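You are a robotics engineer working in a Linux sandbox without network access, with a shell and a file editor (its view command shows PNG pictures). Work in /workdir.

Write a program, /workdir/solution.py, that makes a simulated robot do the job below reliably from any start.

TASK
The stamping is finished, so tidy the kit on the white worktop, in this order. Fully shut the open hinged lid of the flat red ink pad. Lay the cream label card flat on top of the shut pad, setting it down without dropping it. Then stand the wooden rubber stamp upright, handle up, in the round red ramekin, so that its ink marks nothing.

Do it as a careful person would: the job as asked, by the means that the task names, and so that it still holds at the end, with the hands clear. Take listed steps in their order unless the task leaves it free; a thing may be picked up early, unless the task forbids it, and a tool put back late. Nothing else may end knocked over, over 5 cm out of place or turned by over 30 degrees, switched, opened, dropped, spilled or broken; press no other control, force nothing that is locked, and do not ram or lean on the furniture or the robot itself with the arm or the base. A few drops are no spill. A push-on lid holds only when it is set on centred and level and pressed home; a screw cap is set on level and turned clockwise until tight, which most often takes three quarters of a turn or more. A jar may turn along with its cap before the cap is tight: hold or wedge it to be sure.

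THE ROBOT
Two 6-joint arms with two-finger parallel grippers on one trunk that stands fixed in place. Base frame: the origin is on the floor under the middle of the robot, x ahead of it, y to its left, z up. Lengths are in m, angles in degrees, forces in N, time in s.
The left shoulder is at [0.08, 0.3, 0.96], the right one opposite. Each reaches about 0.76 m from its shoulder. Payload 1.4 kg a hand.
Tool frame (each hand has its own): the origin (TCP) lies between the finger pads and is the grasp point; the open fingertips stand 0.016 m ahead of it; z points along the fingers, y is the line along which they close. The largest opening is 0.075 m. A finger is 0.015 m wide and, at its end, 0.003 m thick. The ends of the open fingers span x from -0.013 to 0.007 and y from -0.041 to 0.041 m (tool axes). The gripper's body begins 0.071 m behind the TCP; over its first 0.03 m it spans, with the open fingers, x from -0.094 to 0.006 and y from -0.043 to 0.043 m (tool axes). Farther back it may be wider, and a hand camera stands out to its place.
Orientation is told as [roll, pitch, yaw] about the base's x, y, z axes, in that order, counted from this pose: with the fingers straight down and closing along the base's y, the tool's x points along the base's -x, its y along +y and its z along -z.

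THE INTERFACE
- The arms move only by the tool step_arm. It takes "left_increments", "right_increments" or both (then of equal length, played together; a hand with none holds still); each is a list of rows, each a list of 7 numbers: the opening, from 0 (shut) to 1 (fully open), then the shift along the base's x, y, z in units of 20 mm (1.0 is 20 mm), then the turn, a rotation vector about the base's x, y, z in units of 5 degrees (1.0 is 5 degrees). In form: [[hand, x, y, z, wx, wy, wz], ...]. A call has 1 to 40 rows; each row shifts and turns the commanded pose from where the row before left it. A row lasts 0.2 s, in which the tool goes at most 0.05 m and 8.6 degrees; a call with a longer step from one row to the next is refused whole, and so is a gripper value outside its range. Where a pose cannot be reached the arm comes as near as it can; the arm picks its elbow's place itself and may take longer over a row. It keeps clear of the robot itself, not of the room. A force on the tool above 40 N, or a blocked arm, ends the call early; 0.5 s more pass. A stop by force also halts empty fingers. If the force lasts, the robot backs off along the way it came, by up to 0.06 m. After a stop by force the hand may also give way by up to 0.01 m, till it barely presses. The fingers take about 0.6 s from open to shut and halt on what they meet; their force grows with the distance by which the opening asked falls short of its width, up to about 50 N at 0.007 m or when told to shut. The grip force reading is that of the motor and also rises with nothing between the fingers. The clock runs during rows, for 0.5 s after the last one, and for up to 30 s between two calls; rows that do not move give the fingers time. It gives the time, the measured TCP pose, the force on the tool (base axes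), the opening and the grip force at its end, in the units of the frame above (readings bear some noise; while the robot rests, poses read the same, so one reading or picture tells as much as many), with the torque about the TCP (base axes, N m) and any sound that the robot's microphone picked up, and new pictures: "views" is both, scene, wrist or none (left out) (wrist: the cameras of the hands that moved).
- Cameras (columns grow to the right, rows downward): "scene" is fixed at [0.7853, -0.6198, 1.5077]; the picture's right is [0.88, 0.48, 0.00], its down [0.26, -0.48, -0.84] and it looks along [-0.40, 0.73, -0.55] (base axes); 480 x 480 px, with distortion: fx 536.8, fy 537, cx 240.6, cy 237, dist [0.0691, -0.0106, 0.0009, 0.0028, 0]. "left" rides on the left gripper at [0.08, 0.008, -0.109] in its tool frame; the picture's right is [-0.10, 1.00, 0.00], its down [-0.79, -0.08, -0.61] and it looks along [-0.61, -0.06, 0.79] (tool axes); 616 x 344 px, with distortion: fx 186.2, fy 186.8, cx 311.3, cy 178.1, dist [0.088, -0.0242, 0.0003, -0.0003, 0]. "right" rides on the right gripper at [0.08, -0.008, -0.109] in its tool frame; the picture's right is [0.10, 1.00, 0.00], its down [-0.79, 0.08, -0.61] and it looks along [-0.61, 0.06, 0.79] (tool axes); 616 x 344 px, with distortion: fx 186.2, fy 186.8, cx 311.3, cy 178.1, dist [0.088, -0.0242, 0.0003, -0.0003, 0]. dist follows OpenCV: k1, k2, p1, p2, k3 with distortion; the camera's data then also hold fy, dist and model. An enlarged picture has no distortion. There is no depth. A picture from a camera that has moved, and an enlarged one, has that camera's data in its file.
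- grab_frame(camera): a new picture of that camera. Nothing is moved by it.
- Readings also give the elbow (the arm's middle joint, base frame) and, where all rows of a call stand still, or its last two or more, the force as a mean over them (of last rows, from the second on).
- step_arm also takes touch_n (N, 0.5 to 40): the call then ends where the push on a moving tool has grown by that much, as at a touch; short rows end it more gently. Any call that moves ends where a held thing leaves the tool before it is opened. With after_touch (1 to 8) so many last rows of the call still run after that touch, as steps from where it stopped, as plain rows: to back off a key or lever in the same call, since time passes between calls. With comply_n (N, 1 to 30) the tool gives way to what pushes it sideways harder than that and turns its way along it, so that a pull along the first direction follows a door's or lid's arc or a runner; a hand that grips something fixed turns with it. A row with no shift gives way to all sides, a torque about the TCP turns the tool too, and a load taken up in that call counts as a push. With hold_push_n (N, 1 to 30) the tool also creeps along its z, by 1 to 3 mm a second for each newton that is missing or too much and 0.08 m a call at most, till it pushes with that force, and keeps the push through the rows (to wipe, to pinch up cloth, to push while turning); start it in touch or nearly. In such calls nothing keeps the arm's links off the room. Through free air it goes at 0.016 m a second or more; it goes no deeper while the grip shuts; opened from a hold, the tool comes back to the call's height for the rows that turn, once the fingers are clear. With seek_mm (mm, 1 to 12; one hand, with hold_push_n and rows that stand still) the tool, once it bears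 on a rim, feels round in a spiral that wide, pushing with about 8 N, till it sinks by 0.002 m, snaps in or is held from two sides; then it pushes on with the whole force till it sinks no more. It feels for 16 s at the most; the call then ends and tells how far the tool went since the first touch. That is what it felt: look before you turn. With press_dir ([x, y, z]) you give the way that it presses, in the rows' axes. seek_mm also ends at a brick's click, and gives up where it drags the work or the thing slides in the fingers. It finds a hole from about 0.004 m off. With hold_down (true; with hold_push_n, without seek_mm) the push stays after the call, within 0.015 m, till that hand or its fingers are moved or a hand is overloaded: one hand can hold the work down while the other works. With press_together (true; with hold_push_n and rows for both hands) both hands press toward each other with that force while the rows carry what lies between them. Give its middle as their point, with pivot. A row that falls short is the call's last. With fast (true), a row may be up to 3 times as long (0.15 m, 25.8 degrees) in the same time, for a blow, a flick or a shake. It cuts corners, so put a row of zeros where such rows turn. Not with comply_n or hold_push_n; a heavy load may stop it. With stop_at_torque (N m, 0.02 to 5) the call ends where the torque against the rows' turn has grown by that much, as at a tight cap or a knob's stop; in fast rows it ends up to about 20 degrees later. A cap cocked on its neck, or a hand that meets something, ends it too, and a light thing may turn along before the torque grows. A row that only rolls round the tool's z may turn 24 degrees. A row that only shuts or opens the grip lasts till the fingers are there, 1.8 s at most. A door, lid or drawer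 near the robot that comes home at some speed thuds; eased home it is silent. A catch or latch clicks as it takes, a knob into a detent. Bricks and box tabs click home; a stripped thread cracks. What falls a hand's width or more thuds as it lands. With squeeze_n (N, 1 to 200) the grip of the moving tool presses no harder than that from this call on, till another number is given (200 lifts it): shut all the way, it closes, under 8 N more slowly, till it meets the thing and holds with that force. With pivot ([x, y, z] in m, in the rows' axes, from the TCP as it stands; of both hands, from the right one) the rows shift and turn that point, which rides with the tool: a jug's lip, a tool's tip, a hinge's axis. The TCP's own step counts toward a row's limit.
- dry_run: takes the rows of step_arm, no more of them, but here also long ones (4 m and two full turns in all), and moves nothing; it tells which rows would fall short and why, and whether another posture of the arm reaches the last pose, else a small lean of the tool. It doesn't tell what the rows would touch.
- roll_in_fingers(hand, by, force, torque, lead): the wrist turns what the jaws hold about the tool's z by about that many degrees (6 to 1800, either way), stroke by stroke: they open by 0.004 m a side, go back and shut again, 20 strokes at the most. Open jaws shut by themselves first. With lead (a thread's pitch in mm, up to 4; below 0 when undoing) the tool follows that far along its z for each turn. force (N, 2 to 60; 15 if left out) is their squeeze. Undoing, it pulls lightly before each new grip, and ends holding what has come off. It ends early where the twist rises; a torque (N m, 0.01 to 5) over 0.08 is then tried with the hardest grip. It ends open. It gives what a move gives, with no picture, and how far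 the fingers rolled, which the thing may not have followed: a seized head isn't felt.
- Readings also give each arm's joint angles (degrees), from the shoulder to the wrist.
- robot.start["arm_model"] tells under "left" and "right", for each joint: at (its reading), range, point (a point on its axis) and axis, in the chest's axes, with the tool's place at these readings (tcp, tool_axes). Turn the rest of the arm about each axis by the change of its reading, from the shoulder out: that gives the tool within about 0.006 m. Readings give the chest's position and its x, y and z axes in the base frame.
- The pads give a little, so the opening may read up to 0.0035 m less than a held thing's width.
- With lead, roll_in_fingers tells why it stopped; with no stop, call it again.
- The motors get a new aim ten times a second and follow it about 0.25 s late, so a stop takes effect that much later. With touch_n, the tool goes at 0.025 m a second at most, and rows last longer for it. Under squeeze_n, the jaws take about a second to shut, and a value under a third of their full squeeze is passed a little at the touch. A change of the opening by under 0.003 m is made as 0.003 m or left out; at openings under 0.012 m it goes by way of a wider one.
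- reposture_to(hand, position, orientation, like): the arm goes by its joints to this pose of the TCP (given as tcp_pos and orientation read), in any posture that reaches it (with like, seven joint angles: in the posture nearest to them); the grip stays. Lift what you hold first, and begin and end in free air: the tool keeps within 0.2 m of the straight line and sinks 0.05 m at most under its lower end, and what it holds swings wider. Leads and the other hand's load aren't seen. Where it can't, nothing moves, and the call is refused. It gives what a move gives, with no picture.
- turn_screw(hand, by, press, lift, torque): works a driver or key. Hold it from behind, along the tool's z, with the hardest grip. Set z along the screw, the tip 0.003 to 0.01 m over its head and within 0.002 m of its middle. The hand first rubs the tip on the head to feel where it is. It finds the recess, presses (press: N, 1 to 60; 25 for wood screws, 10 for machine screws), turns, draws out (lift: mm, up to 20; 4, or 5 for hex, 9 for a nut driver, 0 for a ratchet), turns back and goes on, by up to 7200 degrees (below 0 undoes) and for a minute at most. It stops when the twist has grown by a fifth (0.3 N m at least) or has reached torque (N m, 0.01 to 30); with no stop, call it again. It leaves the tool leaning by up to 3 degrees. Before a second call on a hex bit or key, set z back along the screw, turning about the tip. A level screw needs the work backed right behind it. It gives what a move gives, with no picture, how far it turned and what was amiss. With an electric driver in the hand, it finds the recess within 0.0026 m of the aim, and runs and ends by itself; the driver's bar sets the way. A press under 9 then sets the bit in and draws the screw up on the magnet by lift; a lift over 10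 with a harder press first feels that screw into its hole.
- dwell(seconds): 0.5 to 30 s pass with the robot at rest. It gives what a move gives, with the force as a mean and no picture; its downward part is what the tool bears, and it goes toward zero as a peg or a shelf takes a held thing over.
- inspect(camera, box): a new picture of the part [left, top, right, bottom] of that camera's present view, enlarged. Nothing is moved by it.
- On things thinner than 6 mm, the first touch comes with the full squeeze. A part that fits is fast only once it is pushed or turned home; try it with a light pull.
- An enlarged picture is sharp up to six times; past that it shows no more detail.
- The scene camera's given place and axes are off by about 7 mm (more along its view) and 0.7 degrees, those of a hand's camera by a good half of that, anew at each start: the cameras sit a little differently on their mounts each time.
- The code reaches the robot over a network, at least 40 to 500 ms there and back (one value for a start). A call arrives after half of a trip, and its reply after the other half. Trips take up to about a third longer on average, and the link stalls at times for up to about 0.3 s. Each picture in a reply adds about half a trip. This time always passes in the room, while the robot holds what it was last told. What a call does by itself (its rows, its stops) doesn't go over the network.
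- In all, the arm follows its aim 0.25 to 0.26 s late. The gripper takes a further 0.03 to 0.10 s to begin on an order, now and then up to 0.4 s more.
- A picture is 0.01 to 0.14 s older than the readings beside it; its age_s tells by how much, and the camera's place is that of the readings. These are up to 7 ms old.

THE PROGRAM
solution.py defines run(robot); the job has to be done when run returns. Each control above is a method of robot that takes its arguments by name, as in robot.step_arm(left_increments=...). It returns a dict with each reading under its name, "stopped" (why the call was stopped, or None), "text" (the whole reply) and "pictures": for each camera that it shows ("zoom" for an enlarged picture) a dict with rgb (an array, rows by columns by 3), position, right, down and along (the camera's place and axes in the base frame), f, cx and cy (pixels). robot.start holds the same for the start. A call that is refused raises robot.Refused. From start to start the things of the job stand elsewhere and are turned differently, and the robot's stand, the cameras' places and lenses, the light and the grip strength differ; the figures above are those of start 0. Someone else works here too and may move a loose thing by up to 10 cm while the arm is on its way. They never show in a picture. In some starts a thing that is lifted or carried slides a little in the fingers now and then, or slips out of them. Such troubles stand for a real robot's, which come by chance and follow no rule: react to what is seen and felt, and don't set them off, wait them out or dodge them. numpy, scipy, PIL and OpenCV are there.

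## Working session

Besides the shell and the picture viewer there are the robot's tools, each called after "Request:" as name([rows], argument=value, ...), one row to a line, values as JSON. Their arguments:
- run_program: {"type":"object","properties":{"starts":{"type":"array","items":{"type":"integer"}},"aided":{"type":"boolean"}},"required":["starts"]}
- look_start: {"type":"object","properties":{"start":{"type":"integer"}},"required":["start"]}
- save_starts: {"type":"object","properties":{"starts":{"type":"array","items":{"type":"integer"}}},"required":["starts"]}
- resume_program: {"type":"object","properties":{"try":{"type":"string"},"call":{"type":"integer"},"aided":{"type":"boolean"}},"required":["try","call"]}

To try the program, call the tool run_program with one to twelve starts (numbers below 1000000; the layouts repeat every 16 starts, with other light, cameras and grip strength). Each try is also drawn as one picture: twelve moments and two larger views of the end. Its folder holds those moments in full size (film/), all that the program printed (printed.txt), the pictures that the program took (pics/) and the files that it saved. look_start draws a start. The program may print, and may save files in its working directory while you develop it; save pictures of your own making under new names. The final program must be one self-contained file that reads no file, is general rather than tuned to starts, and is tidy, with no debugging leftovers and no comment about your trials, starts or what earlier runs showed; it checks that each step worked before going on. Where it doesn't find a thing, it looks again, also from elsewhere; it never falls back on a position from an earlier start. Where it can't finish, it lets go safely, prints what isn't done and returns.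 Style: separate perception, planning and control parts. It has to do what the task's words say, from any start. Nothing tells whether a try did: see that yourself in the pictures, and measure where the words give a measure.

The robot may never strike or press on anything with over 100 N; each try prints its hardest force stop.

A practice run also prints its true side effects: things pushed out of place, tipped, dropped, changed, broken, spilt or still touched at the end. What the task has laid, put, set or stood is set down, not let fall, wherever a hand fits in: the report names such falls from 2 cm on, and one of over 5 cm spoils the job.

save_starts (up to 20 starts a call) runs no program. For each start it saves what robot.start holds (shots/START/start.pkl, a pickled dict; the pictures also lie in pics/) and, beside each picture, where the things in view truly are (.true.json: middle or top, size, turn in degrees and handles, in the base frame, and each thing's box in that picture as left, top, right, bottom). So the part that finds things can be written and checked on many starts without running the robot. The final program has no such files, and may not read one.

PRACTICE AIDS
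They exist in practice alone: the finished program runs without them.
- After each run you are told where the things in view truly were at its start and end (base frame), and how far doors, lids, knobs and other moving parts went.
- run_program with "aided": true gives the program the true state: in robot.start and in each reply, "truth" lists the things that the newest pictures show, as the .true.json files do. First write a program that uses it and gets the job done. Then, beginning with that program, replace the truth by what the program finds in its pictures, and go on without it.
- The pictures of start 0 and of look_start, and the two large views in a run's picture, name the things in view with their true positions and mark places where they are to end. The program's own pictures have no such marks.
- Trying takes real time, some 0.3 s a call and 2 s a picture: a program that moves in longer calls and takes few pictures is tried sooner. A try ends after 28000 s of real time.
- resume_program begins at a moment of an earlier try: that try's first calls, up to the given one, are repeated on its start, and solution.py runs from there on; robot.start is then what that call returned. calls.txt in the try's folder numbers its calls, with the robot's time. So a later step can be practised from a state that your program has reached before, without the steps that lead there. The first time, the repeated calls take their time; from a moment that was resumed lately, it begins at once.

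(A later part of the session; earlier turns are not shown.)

```bash
cd /workdir; python3 -c "
import pickle,json
for s in range(16):
    d=pickle.load(open(f'shots/{s}/start.pkl','rb'))
    T={}
    for c in ['scene','left','right']:
        for t in json.load(open(f'shots/{s}/pics/000_{c}.true.json'))['things']: T.setdefault(t['name'],t)
    p=d['pictures']['scene']
    print(s,'L',d['left_tcp_pos'],'cam',p['position'],round(p['f']), d['chest position'])
    for n in ['ink pad','label card','rubber stamp','ramekin']:
        t=T.get(n)
        print('   ',n,t and (t['centre'],t['size'],t['yaw'],t['foot_top_z'][0]),end='')
        if n=='ink pad': l=T['ink pad lid']; print(' lid',l['pivot'],l['axis'],l['now'],end='')
        print()
    if 'dish cloth' in T: print('    cloth',[c[:2] for c in T['dish cloth']['corners']], 'drawer', T.get('top drawer',{}).get('handles'),T.get('top drawer',{}).get('axis'))
"
```

```text
0 L [0.3044, 0.3002, 0.8864] cam [ 0.7853 -0.6198  1.5077] 537 [-0.0, 0.0001, 0.96]
    ink pad ([0.659, 0.089, 0.917], [0.11, 0.075, 0.014], 157.0, 0.91) lid [0.645, 0.056, 0.919] [0.92, -0.39, 0.0] 92.2
    label card ([0.424, 0.064, 0.911], [0.085, 0.055, 0.001], 127.0, 0.91)
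    rubber stamp ([0.426, 0.255, 0.949], [0.062, 0.032, 0.078], -152.0, 0.91)
    ramekin ([0.627, 0.289, 0.933], [0.09, 0.088, 0.046], -110.0, 0.91)
    cloth [[0.682, -0.333], [0.684, -0.031], [0.381, -0.022], [0.378, -0.325]] drawer [[0.38, 0.117, 0.805]] [-1.0, 0.0, 0.0]
1 L [0.3053, 0.2998, 0.8846] cam [0.316  0.8264 1.9877] 641 [0.0, 0.0, 0.9601]
    ink pad ([0.601, 0.06, 0.917], [0.11, 0.075, 0.014], 90.0, 0.91) lid [0.566, 0.06, 0.919] [0.0, -1.0, 0.0] 92.2
    label card ([0.497, 0.108, 0.911], [0.085, 0.055, 0.001], -42.0, 0.91)
    rubber stamp ([0.615, 0.262, 0.949], [0.062, 0.032, 0.078], -77.0, 0.91)
    ramekin ([0.512, 0.344, 0.933], [0.09, 0.088, 0.046], -7.0, 0.91)
    cloth [[0.682, -0.383], [0.684, -0.081], [0.381, -0.072], [0.378, -0.375]] drawer [[0.38, 0.067, 0.805]] [-1.0, 0.0, 0.0]
2 L [0.3057, 0.3005, 1.0331] cam [ 0.4873 -0.7591  1.6079] 641 [-0.0, -0.0, 0.9601]
    ink pad ([0.418, 0.147, 0.917], [0.11, 0.075, 0.014], 108.0, 0.91) lid [0.385, 0.136, 0.919] [0.32, -0.95, 0.0] 92.2
    label card ([0.457, 0.034, 0.911], [0.085, 0.055, 0.001], 84.0, 0.91)
    rubber stamp ([0.444, 0.368, 0.949], [0.062, 0.032, 0.078], -107.0, 0.91)
    ramekin ([0.566, 0.29, 0.933], [0.09, 0.088, 0.046], -158.0, 0.91)
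    cloth [[0.632, -0.383], [0.634, -0.081], [0.331, -0.072], [0.328, -0.375]] drawer [[0.33, 0.067, 0.805]] [-1.0, 0.0, 0.0]
3 L [0.3059, 0.2984, 0.8849] cam [0.0772 0.4856 1.7095] 482 [0.0001, -0.0001, 0.9601]
    ink pad ([0.49, 0.116, 0.917], [0.11, 0.075, 0.014], 108.0, 0.91) lid [0.457, 0.105, 0.919] [0.31, -0.95, 0.0] 92.2
    label card ([0.541, -0.043, 0.911], [0.085, 0.055, 0.001], 98.0, 0.91)
    rubber stamp ([0.47, 0.358, 0.949], [0.062, 0.032, 0.078], 34.0, 0.91)
    ramekin ([0.621, 0.325, 0.933], [0.09, 0.088, 0.046], 153.0, 0.91)
    cloth [[0.682, -0.433], [0.684, -0.131], [0.381, -0.122], [0.378, -0.425]] drawer [[0.38, 0.017, 0.805]] [-1.0, 0.0, 0.0]
4 L [0.3063, 0.2981, 0.8851] cam [ 0.3296 -0.6858  1.5024] 625 [-0.0001, 0.0001, 0.9599]
    ink pad ([0.638, 0.017, 0.917], [0.11, 0.075, 0.014], 83.0, 0.91) lid [0.603, 0.022, 0.919] [-0.12, -0.99, 0.0] 92.2
    label card ([0.448, -0.02, 0.911], [0.085, 0.055, 0.001], -3.0, 0.91)
    rubber stamp ([0.499, 0.401, 0.949], [0.062, 0.032, 0.078], -17.0, 0.91)
    ramekin ([0.603, 0.348, 0.933], [0.09, 0.088, 0.046], 179.0, 0.91)
    cloth [[0.682, -0.383], [0.684, -0.081], [0.381, -0.072], [0.378, -0.375]] drawer [[0.38, 0.067, 0.805]] [-1.0, 0.0, 0.0]
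5 L [0.307, 0.3003, 0.8856] cam [0.736  0.5908 1.7741] 641 [0.0002, -0.0001, 0.9601]
    ink pad ([0.526, 0.176, 0.917], [0.11, 0.075, 0.014], -142.0, 0.91) lid [0.548, 0.147, 0.919] [0.79, 0.61, 0.0] 92.2
    label card ([0.553, 0.048, 0.911], [0.085, 0.055, 0.001], 146.0, 0.91)
    rubber stamp ([0.63, 0.303, 0.949], [0.062, 0.032, 0.078], 116.0, 0.91)
    ramekin ([0.48, 0.432, 0.933], [0.09, 0.088, 0.046], -123.0, 0.91)
    cloth [[0.682, -0.333], [0.684, -0.031], [0.381, -0.022], [0.378, -0.325]] drawer [[0.38, 0.117, 0.805]] [-1.0, 0.0, 0.0]
6 L [0.3023, 0.2979, 0.888] cam [0.4711 0.5593 1.7301] 641 [-0.0001, 0.0, 0.96]
    ink pad ([0.613, 0.106, 0.917], [0.11, 0.075, 0.014], -109.0, 0.91) lid [0.646, 0.095, 0.919] [0.33, 0.94, 0.0] 92.2
    label card ([0.544, -0.044, 0.911], [0.085, 0.055, 0.001], 97.0, 0.91)
    rubber stamp ([0.495, 0.283, 0.949], [0.062, 0.032, 0.078], -109.0, 0.91)
    ramekin ([0.632, 0.28, 0.933], [0.09, 0.088, 0.046], -79.0, 0.91)
    cloth [[0.682, -0.433], [0.684, -0.131], [0.381, -0.122], [0.378, -0.425]] drawer [[0.38, 0.017, 0.805]] [-1.0, 0.0, 0.0]
7 L [0.3053, 0.3, 0.8845] cam [-0.1705  0.5363  1.9863] 641 [0.0, 0.0, 0.9602]
    ink pad ([0.544, 0.027, 0.917], [0.11, 0.075, 0.014], -88.0, 0.91) lid [0.579, 0.028, 0.919] [-0.03, 1.0, 0.0] 92.2
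    label card ([0.43, 0.076, 0.911], [0.085, 0.055, 0.001], -2.0, 0.91)
    rubber stamp ([0.476, 0.328, 0.949], [0.062, 0.032, 0.078], 157.0, 0.91)
    ramekin ([0.614, 0.323, 0.933], [0.09, 0.088, 0.046], 31.0, 0.91)
    cloth [[0.682, -0.383], [0.684, -0.081], [0.381, -0.072], [0.378, -0.375]] drawer [[0.38, 0.067, 0.805]] [-1.0, 0.0, 0.0]
8 L [0.3064, 0.3004, 1.0331] cam [0.5353 0.8846 1.5789] 608 [0.0002, -0.0001, 0.9599]
    ink pad ([0.592, 0.337, 0.917], [0.11, 0.075, 0.014], -13.0, 0.91) lid [0.6, 0.371, 0.919] [-0.97, 0.22, 0.0] 92.2
    label card ([0.461, 0.109, 0.911], [0.085, 0.055, 0.001], 106.0, 0.91)
    rubber stamp ([0.368, 0.494, 0.949], [0.062, 0.032, 0.078], 121.0, 0.91)
    ramekin ([0.479, 0.487, 0.933], [0.09, 0.088, 0.046], 173.0, 0.91)
    cloth [[0.632, -0.283], [0.634, 0.019], [0.331, 0.028], [0.328, -0.275]] drawer [[0.33, 0.167, 0.805]] [-1.0, 0.0, 0.0]
9 L [0.3058, 0.2998, 0.8853] cam [ 0.422  -0.6386  1.5709] 641 [-0.0002, -0.0001, 0.9599]
    ink pad ([0.526, 0.125, 0.917], [0.11, 0.075, 0.014], 174.0, 0.91) lid [0.522, 0.09, 0.919] [0.99, -0.11, 0.0] 92.2
    label card ([0.538, -0.025, 0.911], [0.085, 0.055, 0.001], 38.0, 0.91)
    rubber stamp ([0.414, 0.187, 0.949], [0.062, 0.032, 0.078], 179.0, 0.91)
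    ramekin ([0.467, 0.304, 0.933], [0.09, 0.088, 0.046], -135.0, 0.91)
    cloth [[0.682, -0.433], [0.684, -0.131], [0.381, -0.122], [0.378, -0.425]] drawer [[0.38, 0.017, 0.805]] [-1.0, 0.0, 0.0]
10 L [0.3061, 0.3001, 0.8845] cam [0.7056 0.6344 1.6855] 604 [-0.0001, -0.0001, 0.9601]
    ink pad ([0.609, 0.143, 0.917], [0.11, 0.075, 0.014], -8.0, 0.91) lid [0.614, 0.178, 0.919] [-0.99, 0.14, 0.0] 92.2
    label card ([0.437, 0.064, 0.911], [0.085, 0.055, 0.001], -145.0, 0.91)
    rubber stamp ([0.423, 0.186, 0.949], [0.062, 0.032, 0.078], 69.0, 0.91)
    ramekin ([0.474, 0.387, 0.933], [0.09, 0.088, 0.046], 100.0, 0.91)
    cloth [[0.682, -0.383], [0.684, -0.081], [0.381, -0.072], [0.378, -0.375]] drawer [[0.38, 0.067, 0.805]] [-1.0, 0.0, 0.0]
11 L [0.3065, 0.3001, 0.8849] cam [ 0.6422 -0.6817  1.4773] 641 [0.0002, 0.0, 0.9603]
    ink pad ([0.426, 0.114, 0.917], [0.11, 0.075, 0.014], -106.0, 0.91) lid [0.46, 0.103, 0.919] [0.28, 0.96, 0.0] 92.2
    label card ([0.551, -0.039, 0.911], [0.085, 0.055, 0.001], 153.0, 0.91)
    rubber stamp ([0.423, 0.277, 0.949], [0.062, 0.032, 0.078], 176.0, 0.91)
    ramekin ([0.631, 0.271, 0.933], [0.09, 0.088, 0.046], -73.0, 0.91)
    cloth [[0.682, -0.433], [0.684, -0.131], [0.381, -0.122], [0.378, -0.425]] drawer [[0.38, 0.017, 0.805]] [-1.0, 0.0, 0.0]
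12 L [0.3078, 0.2997, 0.8854] cam [0.1007 0.609  1.5973] 538 [0.0, 0.0, 0.96]
    ink pad ([0.602, -0.041, 0.917], [0.11, 0.075, 0.014], -160.0, 0.91) lid [0.614, -0.074, 0.919] [0.94, 0.34, 0.0] 92.2
    label card ([0.451, -0.013, 0.911], [0.085, 0.055, 0.001], 110.0, 0.91)
    rubber stamp ([0.47, 0.35, 0.949], [0.062, 0.032, 0.078], -9.0, 0.91)
    ramekin ([0.63, 0.209, 0.933], [0.09, 0.088, 0.046], -162.0, 0.91)
    cloth [[0.682, -0.433], [0.684, -0.131], [0.381, -0.122], [0.378, -0.425]] drawer [[0.38, 0.017, 0.805]] [-1.0, 0.0, 0.0]
13 L [0.3058, 0.3001, 1.0333] cam [0.6467 0.5544 1.7685] 641 [-0.0, -0.0, 0.9601]
    ink pad ([0.422, 0.205, 0.917], [0.11, 0.075, 0.014], -4.0, 0.91) lid [0.424, 0.24, 0.919] [-1.0, 0.06, 0.0] 92.2
    label card ([0.525, 0.096, 0.911], [0.085, 0.055, 0.001], 122.0, 0.91)
    rubber stamp ([0.445, 0.391, 0.949], [0.062, 0.032, 0.078], 54.0, 0.91)
    ramekin ([0.57, 0.323, 0.933], [0.09, 0.088, 0.046], -109.0, 0.91)
    cloth [[0.632, -0.383], [0.634, -0.081], [0.331, -0.072], [0.328, -0.375]] drawer [[0.33, 0.067, 0.805]] [-1.0, 0.0, 0.0]
14 L [0.3057, 0.3003, 0.8848] cam [0.0502 0.7    1.9709] 641 [-0.0002, -0.0, 0.9601]
    ink pad ([0.611, 0.07, 0.917], [0.11, 0.075, 0.014], 176.0, 0.91) lid [0.608, 0.035, 0.919] [1.0, -0.07, 0.0] 92.2
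    label card ([0.541, -0.049, 0.911], [0.085, 0.055, 0.001], -142.0, 0.91)
    rubber stamp ([0.481, 0.311, 0.949], [0.062, 0.032, 0.078], 128.0, 0.91)
    ramekin ([0.593, 0.222, 0.933], [0.09, 0.088, 0.046], -136.0, 0.91)
    cloth [[0.682, -0.433], [0.684, -0.131], [0.381, -0.122], [0.378, -0.425]] drawer [[0.38, 0.017, 0.805]] [-1.0, 0.0, 0.0]
15 L [0.307, 0.2976, 0.8848] cam [0.6021 0.5514 1.7441] 546 [-0.0, -0.0001, 0.9599]
    ink pad ([0.573, 0.127, 0.917], [0.11, 0.075, 0.014], 51.0, 0.91) lid [0.545, 0.149, 0.919] [-0.63, -0.78, 0.0] 92.2
    label card ([0.461, -0.052, 0.911], [0.085, 0.055, 0.001], -100.0, 0.91)
    rubber stamp ([0.488, 0.342, 0.949], [0.062, 0.032, 0.078], -147.0, 0.91)
    ramekin ([0.644, 0.288, 0.933], [0.09, 0.088, 0.046], -29.0, 0.91)
    cloth [[0.682, -0.433], [0.684, -0.131], [0.381, -0.122], [0.378, -0.425]] drawer [[0.38, 0.017, 0.805]] [-1.0, 0.0, 0.0]
```

```bash
mkdir -p /workdir/dev && cd /workdir && cat > dev/base.py <<'EOF'
import numpy as np, pickle, json, time
from scipy.spatial.transform import Rotation as Rot
R0=np.diag([-1.,1.,-1.])
def rpy2R(o): return Rot.from_euler('xyz',o,degrees=True).as_matrix()@R0
def R2rpy(R): return Rot.from_matrix(R@R0.T).as_euler('xyz',degrees=True)
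class A:
    def __init__(s,robot,hand):
        s.r=robot; s.h=hand; s.last=robot.start; s.open=s.last[hand+'_grip_width']/0.075 if s.last[hand+'_grip_width']>0.003 else 0
        s.open=min(1,s.open)
        s.cp=s.p.copy(); s.cR=s.R.copy()
    @property
    def p(s): return np.array(s.last[s.h+'_tcp_pos'])
    @property
    def R(s): return rpy2R(s.last[s.h+'_orientation'])
    def go(s,p=None,R=None,op=None,step=0.03,astep=7,still=0,**kw):
        p=s.cp if p is None else np.array(p,float); R=s.cR if R is None else R
        if op is not None: s.open=op
        d=p-s.cp; w=Rot.from_matrix(R@s.cR.T).as_rotvec(degrees=True)
        n=int(max(1,np.ceil(np.linalg.norm(d)/step),np.ceil(np.linalg.norm(w)/astep)))
        rows=[[s.open,*(d/n/0.02),*(w/n/5)]]*n+[[s.open,0,0,0,0,0,0]]*still
        rows=[[float(x) for x in r] for r in rows]
        for i in range(0,len(rows),40):
            s.last=s.r.step_arm(**{s.h+'_increments':rows[i:i+40]},**kw)
        s.cp=p.copy(); s.cR=R.copy()
        L=s.last
        print(s.h,'cmd',p.round(4),R2rpy(R).round(1),'got',s.p,L[s.h+'_orientation'],'F',L[s.h+'_contact_force'],'w',L[s.h+'_grip_width'],'q',L[s.h+'_joint angles'],L['stopped'])
        return L
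LOG=[]
def keep(tag,rep):
    LOG.append((tag,rep)); pickle.dump(LOG,open('log.pkl','wb'))
EOF
cat dev/base.py > solution.py; cat >> solution.py <<'EOF'
def run(robot):
    import os; print(os.getcwd()); print(robot.start.keys())
    L=A(robot,'left'); Rr=A(robot,'right')
    L.go(L.cp+[-0.02,0,0.2]); print(L.last['text']); print(L.last.keys())
    L.go(); L.go(still=3)
    Rr.go(Rr.cp+[-0.02,0,0.2])
    keep('up',L.go(views='both'))
    keep('a',L.go([0.45,0.2,1.08],views='wrist'))
    keep('b',L.go([0.5,0.15,1.08],rpy2R([0,-30,0]),views='wrist'))
    keep('c',L.go([0.5,0.15,1.08],rpy2R([0,30,0]),views='wrist'))
    keep('d',L.go([0.5,0.1,1.03],rpy2R([0,0,0]),views='both'))
    z=robot.inspect(camera='left',box=[200,60,420,280]); keep('z',z); print(z['text']); print({k:(v if k!='rgb' else v.shape) for k,v in z['pictures']['zoom'].items()})
    keep('e',L.go([0.45,0.07,0.98],rpy2R([0,0,-40]),op=0,still=4,views='both'))
    z=robot.inspect(camera='left',box=[154,0,462,344]); keep('z',z); print({k:(v if k!='rgb' else v.shape) for k,v in z['pictures']['zoom'].items()})
    z=robot.inspect(camera='scene',box=[180,130,340,290]); keep('z',z); print({k:(v if k!='rgb' else v.shape) for k,v in z['pictures']['zoom'].items()})
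    print(z.get('truth'))
    print(robot.dry_run(left_increments=[[0,20,0,0,0,0,0]]))
EOF
```

```text
(no output)
```

Request:
run_program(starts=[0], aided=true)

```text
start 0: the program ran to its end; ended at 16 s after 14 calls; force stops 0; side effects: none; picture: runs/002_start0/film.png
truly, at the start (base frame, m): ink pad lid middle [0.642, 0.049, 0.955], turned to 92.2 degrees (shut 0.0, open 180.0); label card middle [0.424, 0.064, 0.911], turned 127.0 degrees; ink pad middle [0.659, 0.089, 0.917], turned 157.0 degrees; rubber stamp middle [0.426, 0.255, 0.949], turned -152.0 degrees; ramekin middle [0.627, 0.289, 0.933], turned -110.0 degrees; sponge middle [0.54, -0.395, 0.926]; dish cloth middle [0.536, -0.181, 0.911], its own corners [[0.381, -0.022, 0.911], [0.378, -0.325, 0.911], [0.682, -0.333, 0.911], [0.684, -0.031, 0.911]], 100% lying open; top drawer middle [0.624, 0.117, 0.786], slid to 0.0 (shut 0.0, open 0.475); second drawer middle [0.624, 0.117, 0.641], slid to 0.0 (shut 0.0, open 0.475)
truly, at the end (base frame, m): ink pad lid middle [0.642, 0.049, 0.955], turned to 92.2 degrees (shut 0.0, open 180.0); label card middle [0.424, 0.064, 0.911], turned 127.0 degrees; ink pad middle [0.659, 0.089, 0.917], turned 157.0 degrees; rubber stamp middle [0.426, 0.255, 0.949], turned -152.0 degrees; ramekin middle [0.627, 0.289, 0.933], turned -110.0 degrees; sponge middle [0.54, -0.395, 0.926]; dish cloth middle [0.536, -0.181, 0.911], its own corners [[0.381, -0.022, 0.911], [0.378, -0.325, 0.911], [0.682, -0.333, 0.911], [0.684, -0.031, 0.911]], 100% lying open; top drawer middle [0.624, 0.117, 0.786], slid to 0.0 (shut 0.0, open 0.475); second drawer middle [0.624, 0.117, 0.641], slid to 0.0 (shut 0.0, open 0.475); kraft soap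 box middle [0.76, 0.23, 0.926], turned -90.0 degrees
truly, parts that move: ink pad lid turns from 0 (shut) to 180 (open) degrees: 92.2 at the start, 92.2 to 92.2 on the way, 92.2 at the end; top drawer slides from 0 (shut) to 475 (open) mm: 0 at the start, 0 to 0 on the way, 0 at the end; second drawer slides from 0 (shut) to 475 (open) mm: 0 at the start, 0 to 0 on the way, 0 at the end
}, {'name': 'second drawer', 'centre': [0.624, 0.117, 0.641], 'handles': [[0.38, 0.117, 0.659]], 'moves': 'slides', 'axis': [-1.0, 0.0, 0.0], 'now': 0.0, 'shut_open': [0.0, 0.475]}, {'name': 'kraft soap box', 'centre': [0.76, 0.23, 0.926], 'size': [0.09, 0.068, 0.032], 'yaw': -90.0, 'tilt': 0, 'foot_top_z': [0.91, 0.942]}]
{'stopped': None, 'text': "left hand would fall short: row 1 (row 1: the arm can't take that pose from this posture; short by 0.117 m and 0.0 degrees; no clear posture reaches the last pose from here)", 'left hand would fall short': "row 1 (row 1: the arm can't take that pose from this posture; short by 0.117 m and 0.0 degrees; no clear posture reaches the last pose from here)", 'truth': [{'name': 'ink pad lid', 'centre': [0.642, 0.049, 0.955], 'moves': 'turns', 'axis': [0.92, -0.39, 0.0], 'pivot': [0.645, 0.056, 0.919], 'now': 92.2, 'shut_open': [0.0, 180.0]}, {'name': 'label card', 'centre': [0.424, 0.064, 0.911], 'size': [0.085, 0.055, 0.001], 'yaw': 127.0, 'tilt': 0, 'foot_top_z': [0.91, 0.911]}, {'name': 'ink pad', 'centre': [0.659, 0.089, 0.917], 'size': [0.11, 0.075, 0.014], 'yaw': 157.0, 'tilt': 0, 'foot_top_z': [0.91, 0.924]}, {'name': 'rubber stamp', 'centre': [0.426, 0.255, 0.949], 'size': [0.062, 0.032, 0.078], 'yaw': -152.0, 'tilt': 0, 'foot_top_z': [0.91, 0.988], 'handles': [[0.426, 0.255, 0.971]]}, {'name': 'ramekin', 'centre': [0.627, 0.289, 0.933],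 'size': [0.09, 0.088, 0.046], 'yaw': -110.0, 'tilt': 0, 'foot_top_z': [0.91, 0.956]}, {'name': 'sponge', 'centre': [0.54, -0.395, 0.926], 'corners': [[0.585, -0.425, 0.939], [0.585, -0.365, 0.913], [0.495, -0.365, 0.913], [0.495, -0.425, 0.913]], 'top_z': 0.942}, {'name': 'dish cloth', 'centre': [0.536, -0.181, 0.911], 'corners': [[0.682, -0.333, 0.911], [0.684, -0.031, 0.911], [0.381, -0.022, 0.911], [0.378, -0.325, 0.911]], 'top_z': 0.912, 'own_corners': [[0.381, -0.022, 0.911], [0.378, -0.325, 0.911], [0.682, -0.333, 0.911], [0.684, -0.031, 0.911]], 'lies_open': 1.0}, {'name': 'top drawer', 'centre': [0.624, 0.117, 0.786], 'handles': [[0.38, 0.117, 0.805]], 'moves': 'slides', 'axis': [-1.0, 0.0, 0.0], 'now': 0.0, 'shut_open': [0.0, 0.475]}, {'name': 'second drawer', 'centre': [0.624, 0.117, 0.641], 'handles': [[0.38, 0.117, 0.659]], 'moves': 'slides', 'axis': [-1.0, 0.0, 0.0], 'now': 0.0, 'shut_open': [0.0, 0.475]}, {'name': 'kraft soap box', 'centre': [0.76, 0.23, 0.926], 'size': [0.09, 0.068, 0.032], 'yaw': -90.0, 'tilt': 0, 'foot_top_z': [0.91, 0.942]}], 'pictures': {}}
```

```bash
cd /workdir; ls -R runs/002_start0; cut -c1-600 runs/002_start0/printed.txt; cat runs/002_start0/calls.txt
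```

```text
runs/002_start0:
calls.txt
film
film.png
log.pkl
pics
printed.txt
solution.py

runs/002_start0/film:
00_0s.png
01_0s.png
02_6s.png
03_6s.png
04_6s.png
05_6s.png
06_13s.png
07_13s.png
08_15s.png
09_15s.png
10_16s.png
11_16s.png

runs/002_start0/pics:
000_left.json
000_left.png
000_right.json
000_right.png
000_scene.json
000_scene.png
006_left.json
006_left.png
006_scene.json
006_scene.png
007_left.json
007_left.png
008_left.json
008_left.png
009_left.json
009_left.png
010_left.json
010_left.png
010_scene.json
010_scene.png
011_zoom.json
011_zoom.png
012_left.json
012_left.png
012_scene.json
012_scene.png
013_zoom.json
013_zoom.png
014_zoom.json
014_zoom.png
/workdir/runs/002_start0
dict_keys(['stopped', 'text', 'time_s', 'left_tcp_pos', 'left_orientation', 'left_contact_force', 'left_moment', 'left_grip_width', 'left_gripper_force', 'left_joint angles', 'left_elbow', 'right_tcp_pos', 'right_orientation', 'right_contact_force', 'right_moment', 'right_grip_width', 'right_gripper_force', 'right_joint angles', 'right_elbow', 'chest position', 'chest axes', 'truth', 'pictures', 'arm_model'])
left cmd [0.2844 0.3002 1.0864] [-0.3  0.3  0. ] got [0.2887 0.3002 1.0306] [-0.3, 0.9, 0.1] F [-2.1, -0.6, -3.0] w 0.0749 q [-0.3, 1.9, 0.0, 91.3, 87.7, 89.7, -0.1] None
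time_s: 1.8
left_tcp_pos: [0.2887, 0.3002, 1.0306]
left_orientation: [-0.3, 0.9, 0.1]
left_contact_force: [-2.1, -0.6, -3.0]
left_moment: [0.02, -0.05, 0.02]
left_grip_width: 0.0749
left_gripper_force: 0.0
left_joint angles: [-0.3, 1.9, 0.0, 91.3, 87.7, 89.7, -0.1]
left_elbow: [0.089, 0.2999, 1.224]
left hand out of reach, approached as far as the arm can: row 6 (row 6: joint 4 at its end (1 is at the shoulder); short by 0.028 m and 0.0 degrees)
right_tcp_pos: [0.3034, -0.2993, 0.8849]
right_orientation: [0.4, 0.5, 0.1]
right_contact_force: [0.0, -0.2, -0.4]
right_moment: [-0.01, -0.04, -0.04]
right_grip_width: 0.0749
right_gripper_force: 0.0
right_joint angles: [-0.1, 7.9, 0.0, 118.3, 54.3, 89.6, -0.2]
right_elbow: [0.116, -0.3, 1.2209]
left joints allow a turn about the tool's z of: [90.0, -90.0]
chest position: [-0.0, 0.0001, 0.96]
chest axes: [[1.0, 0.0, 0.0], [0.0, 1.0, 0.0], [0.0, 0.0, 1.0]]
dict_keys(['stopped', 'text', 'time_s', 'left_tcp_pos', 'left_orientation', 'left_contact_force', 'left_moment', 'left_grip_width', 'left_gripper_force', 'left_joint angles', 'left_elbow', 'left hand out of reach, approached as far as the arm can', 'right_tcp_pos', 'right_orientation', 'right_contact_force', 'right_moment', 'right_grip_width', 'right_gripper_force', 'right_joint angles', 'right_elbow', "left joints allow a turn about the tool's z of", 'chest position', 'chest axes', 'truth', 'pictures'])
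left cmd [0.2844 0.3002 1.0864] [-0.3  0.3  0. ] got [0.2887 0.3002 1.0306] [-0.3, 0.8, 0.1] F [-1.4, -0.2, -3.2] w 0.0749 q [-0.3, 1.8, 0.0, 91.3, 87.7, 89.7, -0.1] None
left cmd [0.2844 0.3002 1.0864] [-0.3  0.3  0. ] got [0.2888 0.3002 1.0307] [-0.3, 0.8, 0.1] F [-1.0, 0.3, -2.6] w 0.0749 q [-0.3, 1.8, 0.0, 91.3, 87.7, 89.7, -0.1] None
right cmd [ 0.2834 -0.2993  1.0849] [0.4 0.5 0.2] got [ 0.2881 -0.2983  1.0301] [0.4, 1.0, 0.1] F [-1.7, -0.3, -3.4] w 0.0749 q [0.1, 1.7, 0.0, 91.6, 87.6, 89.6, 0.0] None
left cmd [0.2844 0.3002 1.0864] [-0.3  0.3  0. ] got [0.2889 0.3002 1.0308] [-0.3, 0.8, 0.1] F [-1.6, 0.1, -2.0] w 0.0749 q [-0.3, 1.8, 0.0, 91.2, 87.7, 89.7, -0.2] None
left cmd [0.45 0.2  1.08] [-0.3  0.3  0. ] got [0.3399 0.2663 1.0282] [-0.4, -0.1, -0.2] F [-4.3, 1.3, -3.7] w 0.0749 q [5.7, 12.7, 0.0, 79.4, 87.8, 89.6, 5.5] None
left cmd [0.5  0.15 1.08] [  0. -30.   0.] got [0.3928 0.2155 1.0271] [-0.4, -29.9, -0.1] F [3.3, -1.2, 2.1] w 0.0749 q [16.1, -1.3, 0.0, 97.3, 54.9, 97.4, 13.9] None
left cmd [0.5  0.15 1.08] [ 0. 30.  0.] got [0.3921 0.2151 1.0264] [0.0, -4.3, 0.0] F [-7.5, 0.5, -4.5] w 0.0749 q [13.1, 23.4, 0.0, 65.0, 87.5, 91.0, 13.1] None
left cmd [0.5  0.1  1.03] [0. 0. 0.] got [0.3955 0.1657 0.9757] [-0.2, -33.5, 0.0] F [5.6, -2.1, 2.4] w 0.0749 q [25.5, 0.3, 0.0, 108.5, 40.3, 103.5, 21.7] None
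1.62 times; it has an f, cx and cy of its own
{'position': array([0.2684, 0.174 , 1.0221]), 'right': array([0.0844, 0.9953, 0.049 ]), 'down': array([ 0.3209, -0.0738,  0.9443]), 'along': array([ 0.9433, -0.0639, -0.3256]), 'f': 301.9, 'cx': 309.8, 'cy': 185.4, 'age_s': 0.039, 'rgb': (346, 616, 3)}
left cmd [0.45 0.07 0.98] [  0.   0. -40.] got [0.3441 0.1358 0.9248] [0.0, -33.8, -39.6] F [3.6, -1.1, 1.0] w 0.0 q [28.1, -6.3, 0.0, 126.9, 26.1, 83.6, -9.6] None
{'position': array([0.2512, 0.2233, 0.9708]), 'right': array([0.6973, 0.7149, 0.0528]), 'down': array([ 0.193 , -0.2581,  0.9467]), 'along': array([ 0.6903, -0.6499, -0.318 ]), 'f': 198.1, 'cx': 310.9, 'cy': 179.0, 'age_s': 0.029, 'rgb': (346, 616, 3)}
{'position': array([ 0.7853, -0.6198,  1.5077]), 'right': array([0.8753, 0.4835, 0.    ]), 'down': array([ 0.2649, -0.4795, -0.8366]), 'along': array([-0.4045,  0.7323, -0.5478]), 'f': 1614.5, 'cx': 182.1, 'cy': 320.9, 'age_s': 0.041, 'rgb': (480, 480, 3)}
[{'name': 'ink pad lid', 'centre': [0.642, 0.049, 0.955], 'moves': 'turns', 'axis': [0.92, -0.39, 0.0], 'pivot': [0.645, 0.056, 0.919], 'now': 92.2, 'shut_open': [0.0, 180.0]}, {'name': 'label card', 'centre': [0.424, 0.064, 0.911], 'size': [0.085, 0.055, 0.001], 'yaw': 127.0, 'tilt': 0, 'foot_top_z': [0.91, 0.911]}, {'name': 'ink pad', 'centre': [0.659, 0.089, 0.917], 'size': [0.11, 0.075, 0.014], 'yaw': 157.0, 'tilt': 0, 'foot_top_z': [0.91, 0.924]}, {'name': 'rubber stamp', 'centre': [0.426, 0.255, 0.949], 'size': [0.062, 0.032, 0.078], 'yaw': -152.0, 'tilt': 0, 'foot_top_z': [0.91, 0.988],
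{'stopped': None, 'text': "left hand would fall short: row 1 (row 1: the arm can't take that pose from this posture; short by 0.117 m and 0.0 degrees; no clear posture reaches the last pose from here)", 'left hand would fall short': "row 1 (row 1: the arm can't take that pose from this posture; short by 0.117 m and 0.0 degrees; no clear posture reaches the last pose from here)", 'truth': [{'name': 'ink pad lid', 'centre': [0.642, 0.049, 0.955], 'moves': 'turns', 'axis': [0.92, -0.39, 0.0], 'pivot': [0.645, 0.056, 0.919], 'now': 92.2, 'shut_open': [0.0, 180.0]}, {'name': 'label card', 'centre':
1 1.8 s step_arm
2 2.6 s step_arm
3 3.9 s step_arm
4 5.7 s step_arm
5 6.5 s step_arm
6 7.7 s step_arm
7 9.3 s step_arm
8 10.9 s step_arm
9 12.5 s step_arm
10 12.7 s inspect
11 15.3 s step_arm
12 15.4 s inspect
13 15.5 s inspect
14 15.6 s dry_run
```

View /workdir/runs/002_start0/film.png

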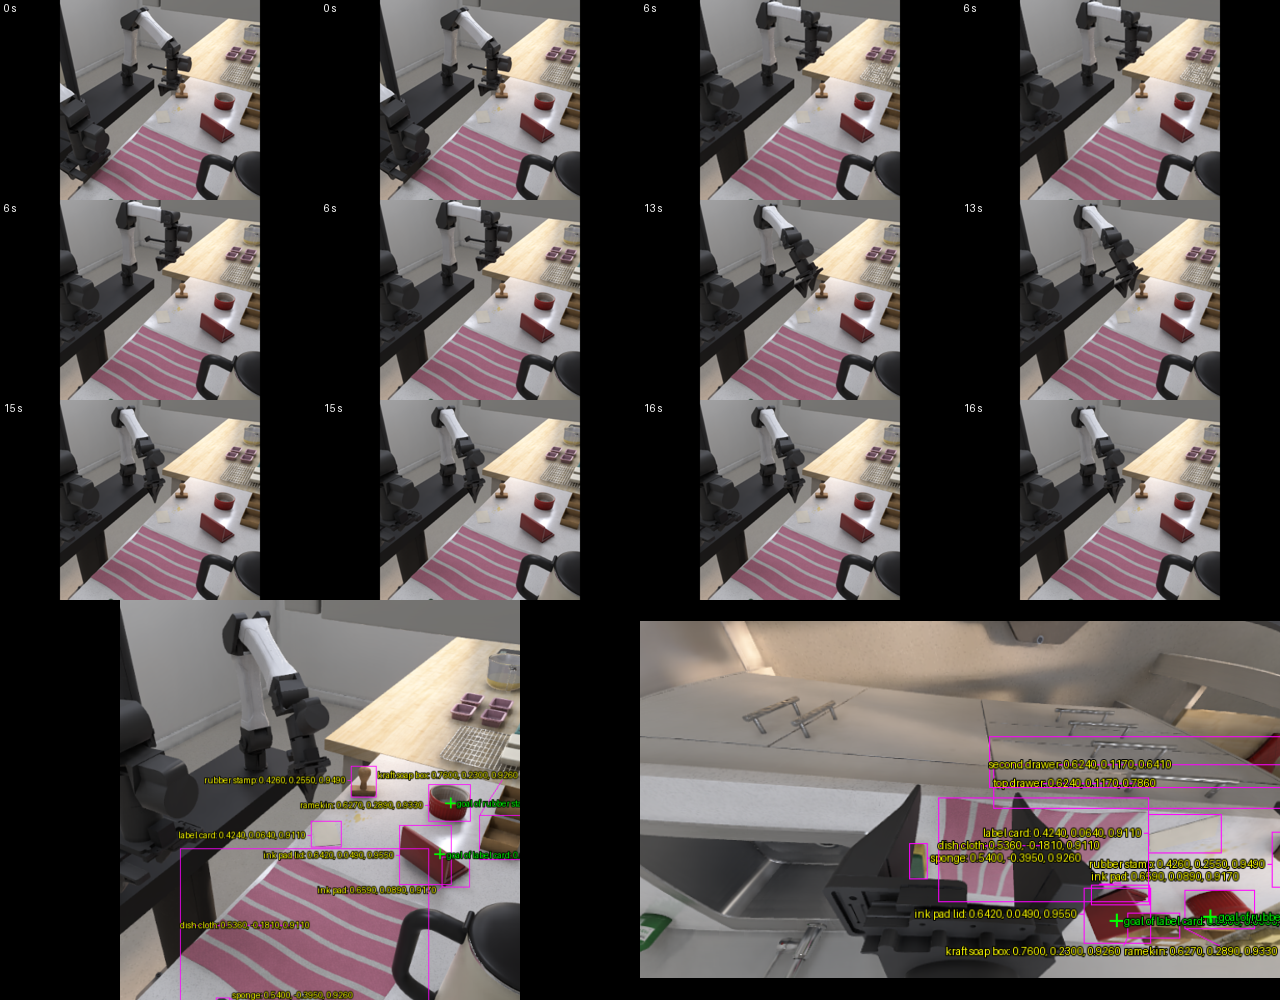

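```bash
cd /workdir; cat > dev/sheet.py <<'EOF'
import sys,cv2,numpy as np
def sheet(files,out,cols=2,scale=1.0):
    ims=[cv2.imread(f) if isinstance(f,str) else f for f in files]
    if scale!=1: ims=[cv2.resize(i,None,fx=scale,fy=scale,interpolation=cv2.INTER_CUBIC if scale>1 else cv2.INTER_AREA) for i in ims]
    h=max(i.shape[0] for i in ims); w=max(i.shape[1] for i in ims)
    rows=(len(ims)+cols-1)//cols
    S=np.zeros((rows*h,cols*w,3),np.uint8)
    for k,i in enumerate(ims):
        S[k//cols*h:k//cols*h+i.shape[0],k%cols*w:k%cols*w+i.shape[1]]=i
        if isinstance(files[k],str): cv2.putText(S,files[k].split('/')[-1][:-4],(k%cols*w+4,k//cols*h+14),0,0.5,(0,255,0),1)
    cv2.imwrite(out,S)
if __name__=='__main__':
    sheet(sys.argv[4:],sys.argv[1],int(sys.argv[2]),float(sys.argv[3]))
EOF
P=runs/002_start0/pics; python3 dev/sheet.py pics/a.png 2 1.2 $P/00[6-9]_left.png $P/010_left.png $P/011_zoom.png $P/012_left.png $P/013_zoom.png
```

```text
(no output)
```

View /workdir/pics/a.png

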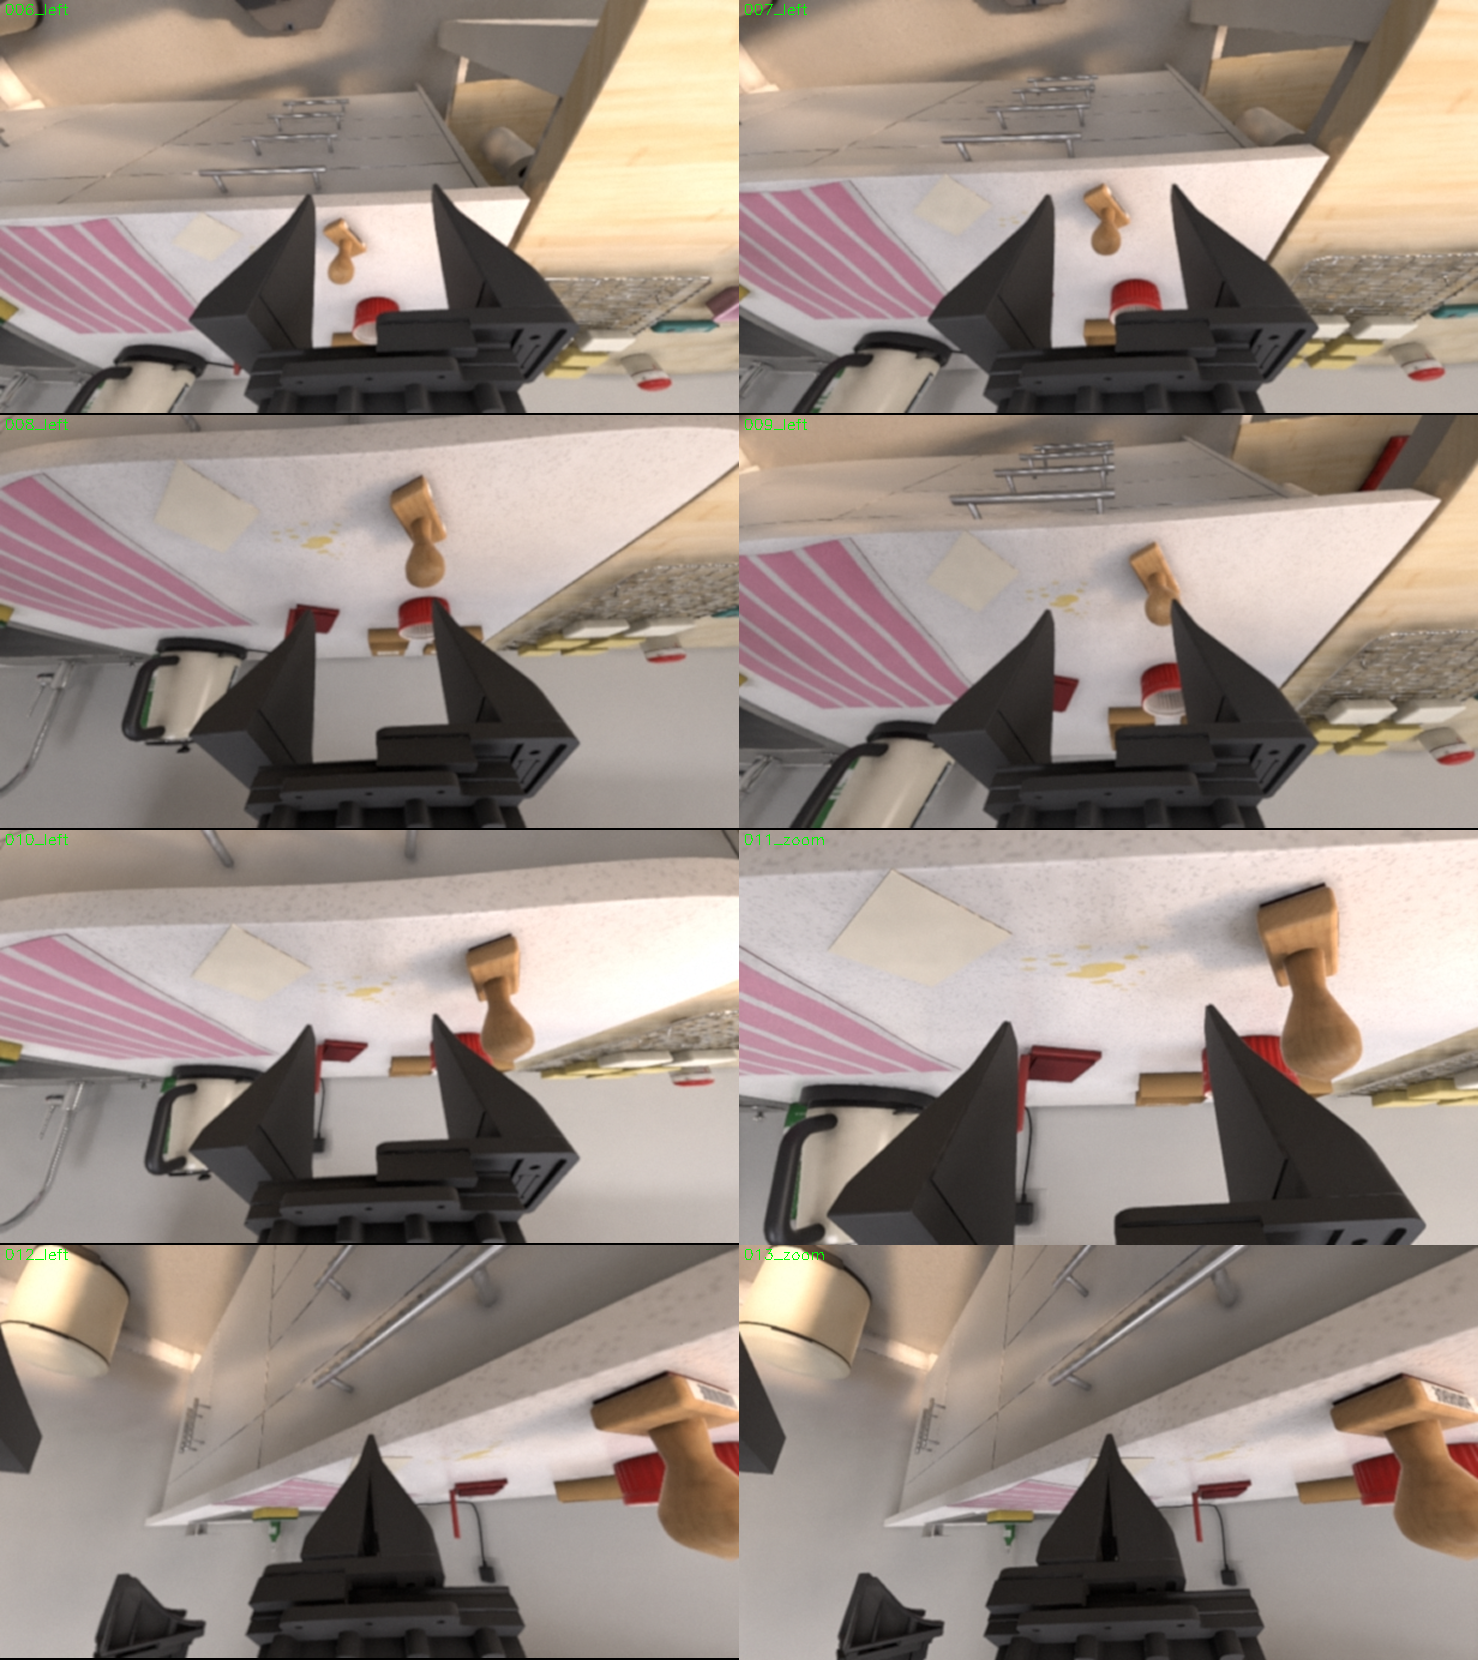

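```bash
cd /workdir; cat > dev/kin.py <<'EOF'
class Kinematics:
    def __init__(self, model, chest):
        keep = [0, 1, 3, 4, 5, 6]
        self.q0 = np.array(model["at"])[keep]
        self.limits = np.array(model["range"])[keep]
        self.points = np.array(model["point"])[keep] + chest
        self.axes = np.array(model["axis"])[keep]
        self.axes /= np.linalg.norm(self.axes, axis=1)[:, None]
        self.tcp0 = np.array(model["tcp"]) + chest
        u,_,v=np.linalg.svd(np.array(model["tool_axes"]).T); self.R0 = u@v
    def fk(self, q):
        R, t = np.eye(3), np.zeros(3)
        pts, axs = [], []
        for a, p, d in zip(self.axes, self.points, np.radians(q - self.q0)):
            pts.append(R @ p + t); axs.append(R @ a)
            J = Rot.from_rotvec(a * d).as_matrix()
            t = t + R @ (p - J @ p); R = R @ J
        return R @ self.tcp0 + t, R @ self.R0, np.array(pts), np.array(axs)
    def ik_num(self,p,R,q=None):
        q=self.q0.copy() if q is None else q.copy()
        for i in range(40):
            pp,RR,pts,axs=self.fk(q)
            e=np.r_[p-pp,0.3*Rot.from_matrix(R@RR.T).as_rotvec()]
            if np.linalg.norm(e)<1e-4: return q
            J=np.vstack([np.cross(axs,pp-pts).T,0.3*axs.T])
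            dq=np.degrees(np.linalg.solve(J.T@J+1e-5*np.eye(6),J.T@e))
            q+=dq*min(1,20/abs(dq).max())
        return None
EOF
cat > dev/t1.py <<'EOF'
exec(open('dev/base.py').read()); exec(open('dev/kin.py').read())
d=pickle.load(open('shots/0/start.pkl','rb'))
K=Kinematics(d['arm_model']['left'],np.array(d['chest position']))
for tag,rep in pickle.load(open('runs/002_start0/log.pkl','rb')):
    if 'left_tcp_pos' not in rep: print(tag,rep.keys()); continue
    q=np.array(rep['left_joint angles'])[[0,1,3,4,5,6]]
    p,R,_,_=K.fk(q); print(tag,p.round(4),rep['left_tcp_pos'],R2rpy(R).round(1),rep['left_orientation'])
for pitch in [10,0,-10,-20,-30,-45,-60,-75,-90]:
    print('pitch',pitch)
    for z in [1.2,1.15,1.1,1.05,1.02,0.99,0.96,0.925]:
        s=''
        for r in np.arange(0.2,0.85,0.025):
            q=K.ik_num(np.array([0.06+r,0.3,z]),rpy2R([0,pitch,0]))
            ok=q is not None and np.all(q>K.limits[:,0]+2) and np.all(q<K.limits[:,1]-2) and q[2]>25
            if ok: s+=f' {r:.2f}'
        s=s.split()
        print('   z',z,s[:1],s[-1:])
EOF
python3 dev/t1.py
```

```text
up [0.2891 0.3005 1.0312] [0.2889, 0.3002, 1.0308] [-0.3  0.7  0.1] [-0.3, 0.8, 0.1]
a [0.3397 0.2667 1.0282] [0.3399, 0.2663, 1.0282] [-0.4 -0.1 -0.2] [-0.4, -0.1, -0.2]
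b [0.393  0.2153 1.0273] [0.3928, 0.2155, 1.0271] [ -0.5 -29.9  -0.1] [-0.4, -29.9, -0.1]
c [0.392  0.2155 1.0262] [0.3921, 0.2151, 1.0264] [ 0.  -4.2  0. ] [0.0, -4.3, 0.0]
d [0.3953 0.1656 0.9753] [0.3955, 0.1657, 0.9757] [ -0.3 -33.4   0. ] [-0.2, -33.5, 0.0]
z dict_keys(['stopped', 'text', '1.62 times; it has an f, cx and cy of its own', 'truth', 'pictures'])
e [0.344  0.1357 0.9248] [0.3441, 0.1358, 0.9248] [ -0.  -33.8 -39.6] [0.0, -33.8, -39.6]
z dict_keys(['stopped', 'text', '1.06 times; it has an f, cx and cy of its own', 'truth', 'pictures'])
z dict_keys(['stopped', 'text', '3.01 times; it has an f, cx and cy of its own', 'truth', 'pictures'])
pitch 10
   z 1.2 [] []
   z 1.15 [] []
   z 1.1 [] []
   z 1.05 [] []
   z 1.02 [] []
   z 0.99 ['0.20'] ['0.23']
   z 0.96 ['0.20'] ['0.30']
   z 0.925 ['0.20'] ['0.35']
pitch 0
   z 1.2 [] []
   z 1.15 [] []
   z 1.1 [] []
   z 1.05 [] []
   z 1.02 ['0.20'] ['0.28']
   z 0.99 ['0.20'] ['0.35']
   z 0.96 ['0.20'] ['0.38']
   z 0.925 ['0.20'] ['0.42']
pitch -10
   z 1.2 [] []
   z 1.15 [] []
   z 1.1 [] []
   z 1.05 ['0.20'] ['0.32']
   z 1.02 ['0.20'] ['0.40']
   z 0.99 ['0.20'] ['0.42']
   z 0.96 ['0.20'] ['0.45']
   z 0.925 ['0.20'] ['0.47']
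pitch -20
   z 1.2 [] []
   z 1.15 [] []
   z 1.1 ['0.23'] ['0.32']
   z 1.05 ['0.20'] ['0.42']
   z 1.02 ['0.20'] ['0.47']
   z 0.99 ['0.20'] ['0.47']
   z 0.96 ['0.20'] ['0.50']
   z 0.925 ['0.20'] ['0.52']
pitch -30
   z 1.2 [] []
   z 1.15 ['0.25'] ['0.32']
   z 1.1 ['0.20'] ['0.45']
   z 1.05 ['0.20'] ['0.50']
   z 1.02 ['0.20'] ['0.52']
   z 0.99 ['0.20'] ['0.52']
   z 0.96 ['0.20'] ['0.55']
   z 0.925 ['0.20'] ['0.57']
pitch -45
   z 1.2 ['0.20'] ['0.40']
   z 1.15 ['0.20'] ['0.47']
   z 1.1 ['0.20'] ['0.52']
   z 1.05 ['0.20'] ['0.57']
   z 1.02 ['0.20'] ['0.60']
   z 0.99 ['0.20'] ['0.60']
   z 0.96 ['0.20'] ['0.62']
   z 0.925 ['0.20'] ['0.62']
pitch -60
   z 1.2 ['0.20'] ['0.52']
   z 1.15 ['0.20'] ['0.57']
   z 1.1 ['0.20'] ['0.60']
   z 1.05 ['0.20'] ['0.65']
   z 1.02 ['0.20'] ['0.65']
   z 0.99 ['0.20'] ['0.67']
   z 0.96 ['0.20'] ['0.67']
   z 0.925 ['0.20'] ['0.70']
pitch -75
   z 1.2 ['0.20'] ['0.60']
   z 1.15 ['0.20'] ['0.65']
   z 1.1 ['0.20'] ['0.67']
   z 1.05 ['0.20'] ['0.70']
   z 1.02 ['0.20'] ['0.72']
   z 0.99 ['0.23'] ['0.72']
   z 0.96 ['0.23'] ['0.72']
   z 0.925 ['0.32'] ['0.72']
pitch -90
   z 1.2 ['0.20'] ['0.67']
   z 1.15 ['0.20'] ['0.70']
   z 1.1 ['0.20'] ['0.72']
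   z 1.05 ['0.23'] ['0.75']
   z 1.02 ['0.25'] ['0.75']
   z 0.99 ['0.32'] ['0.75']
   z 0.96 ['0.35'] ['0.75']
   z 0.925 ['0.42'] ['0.75']
```

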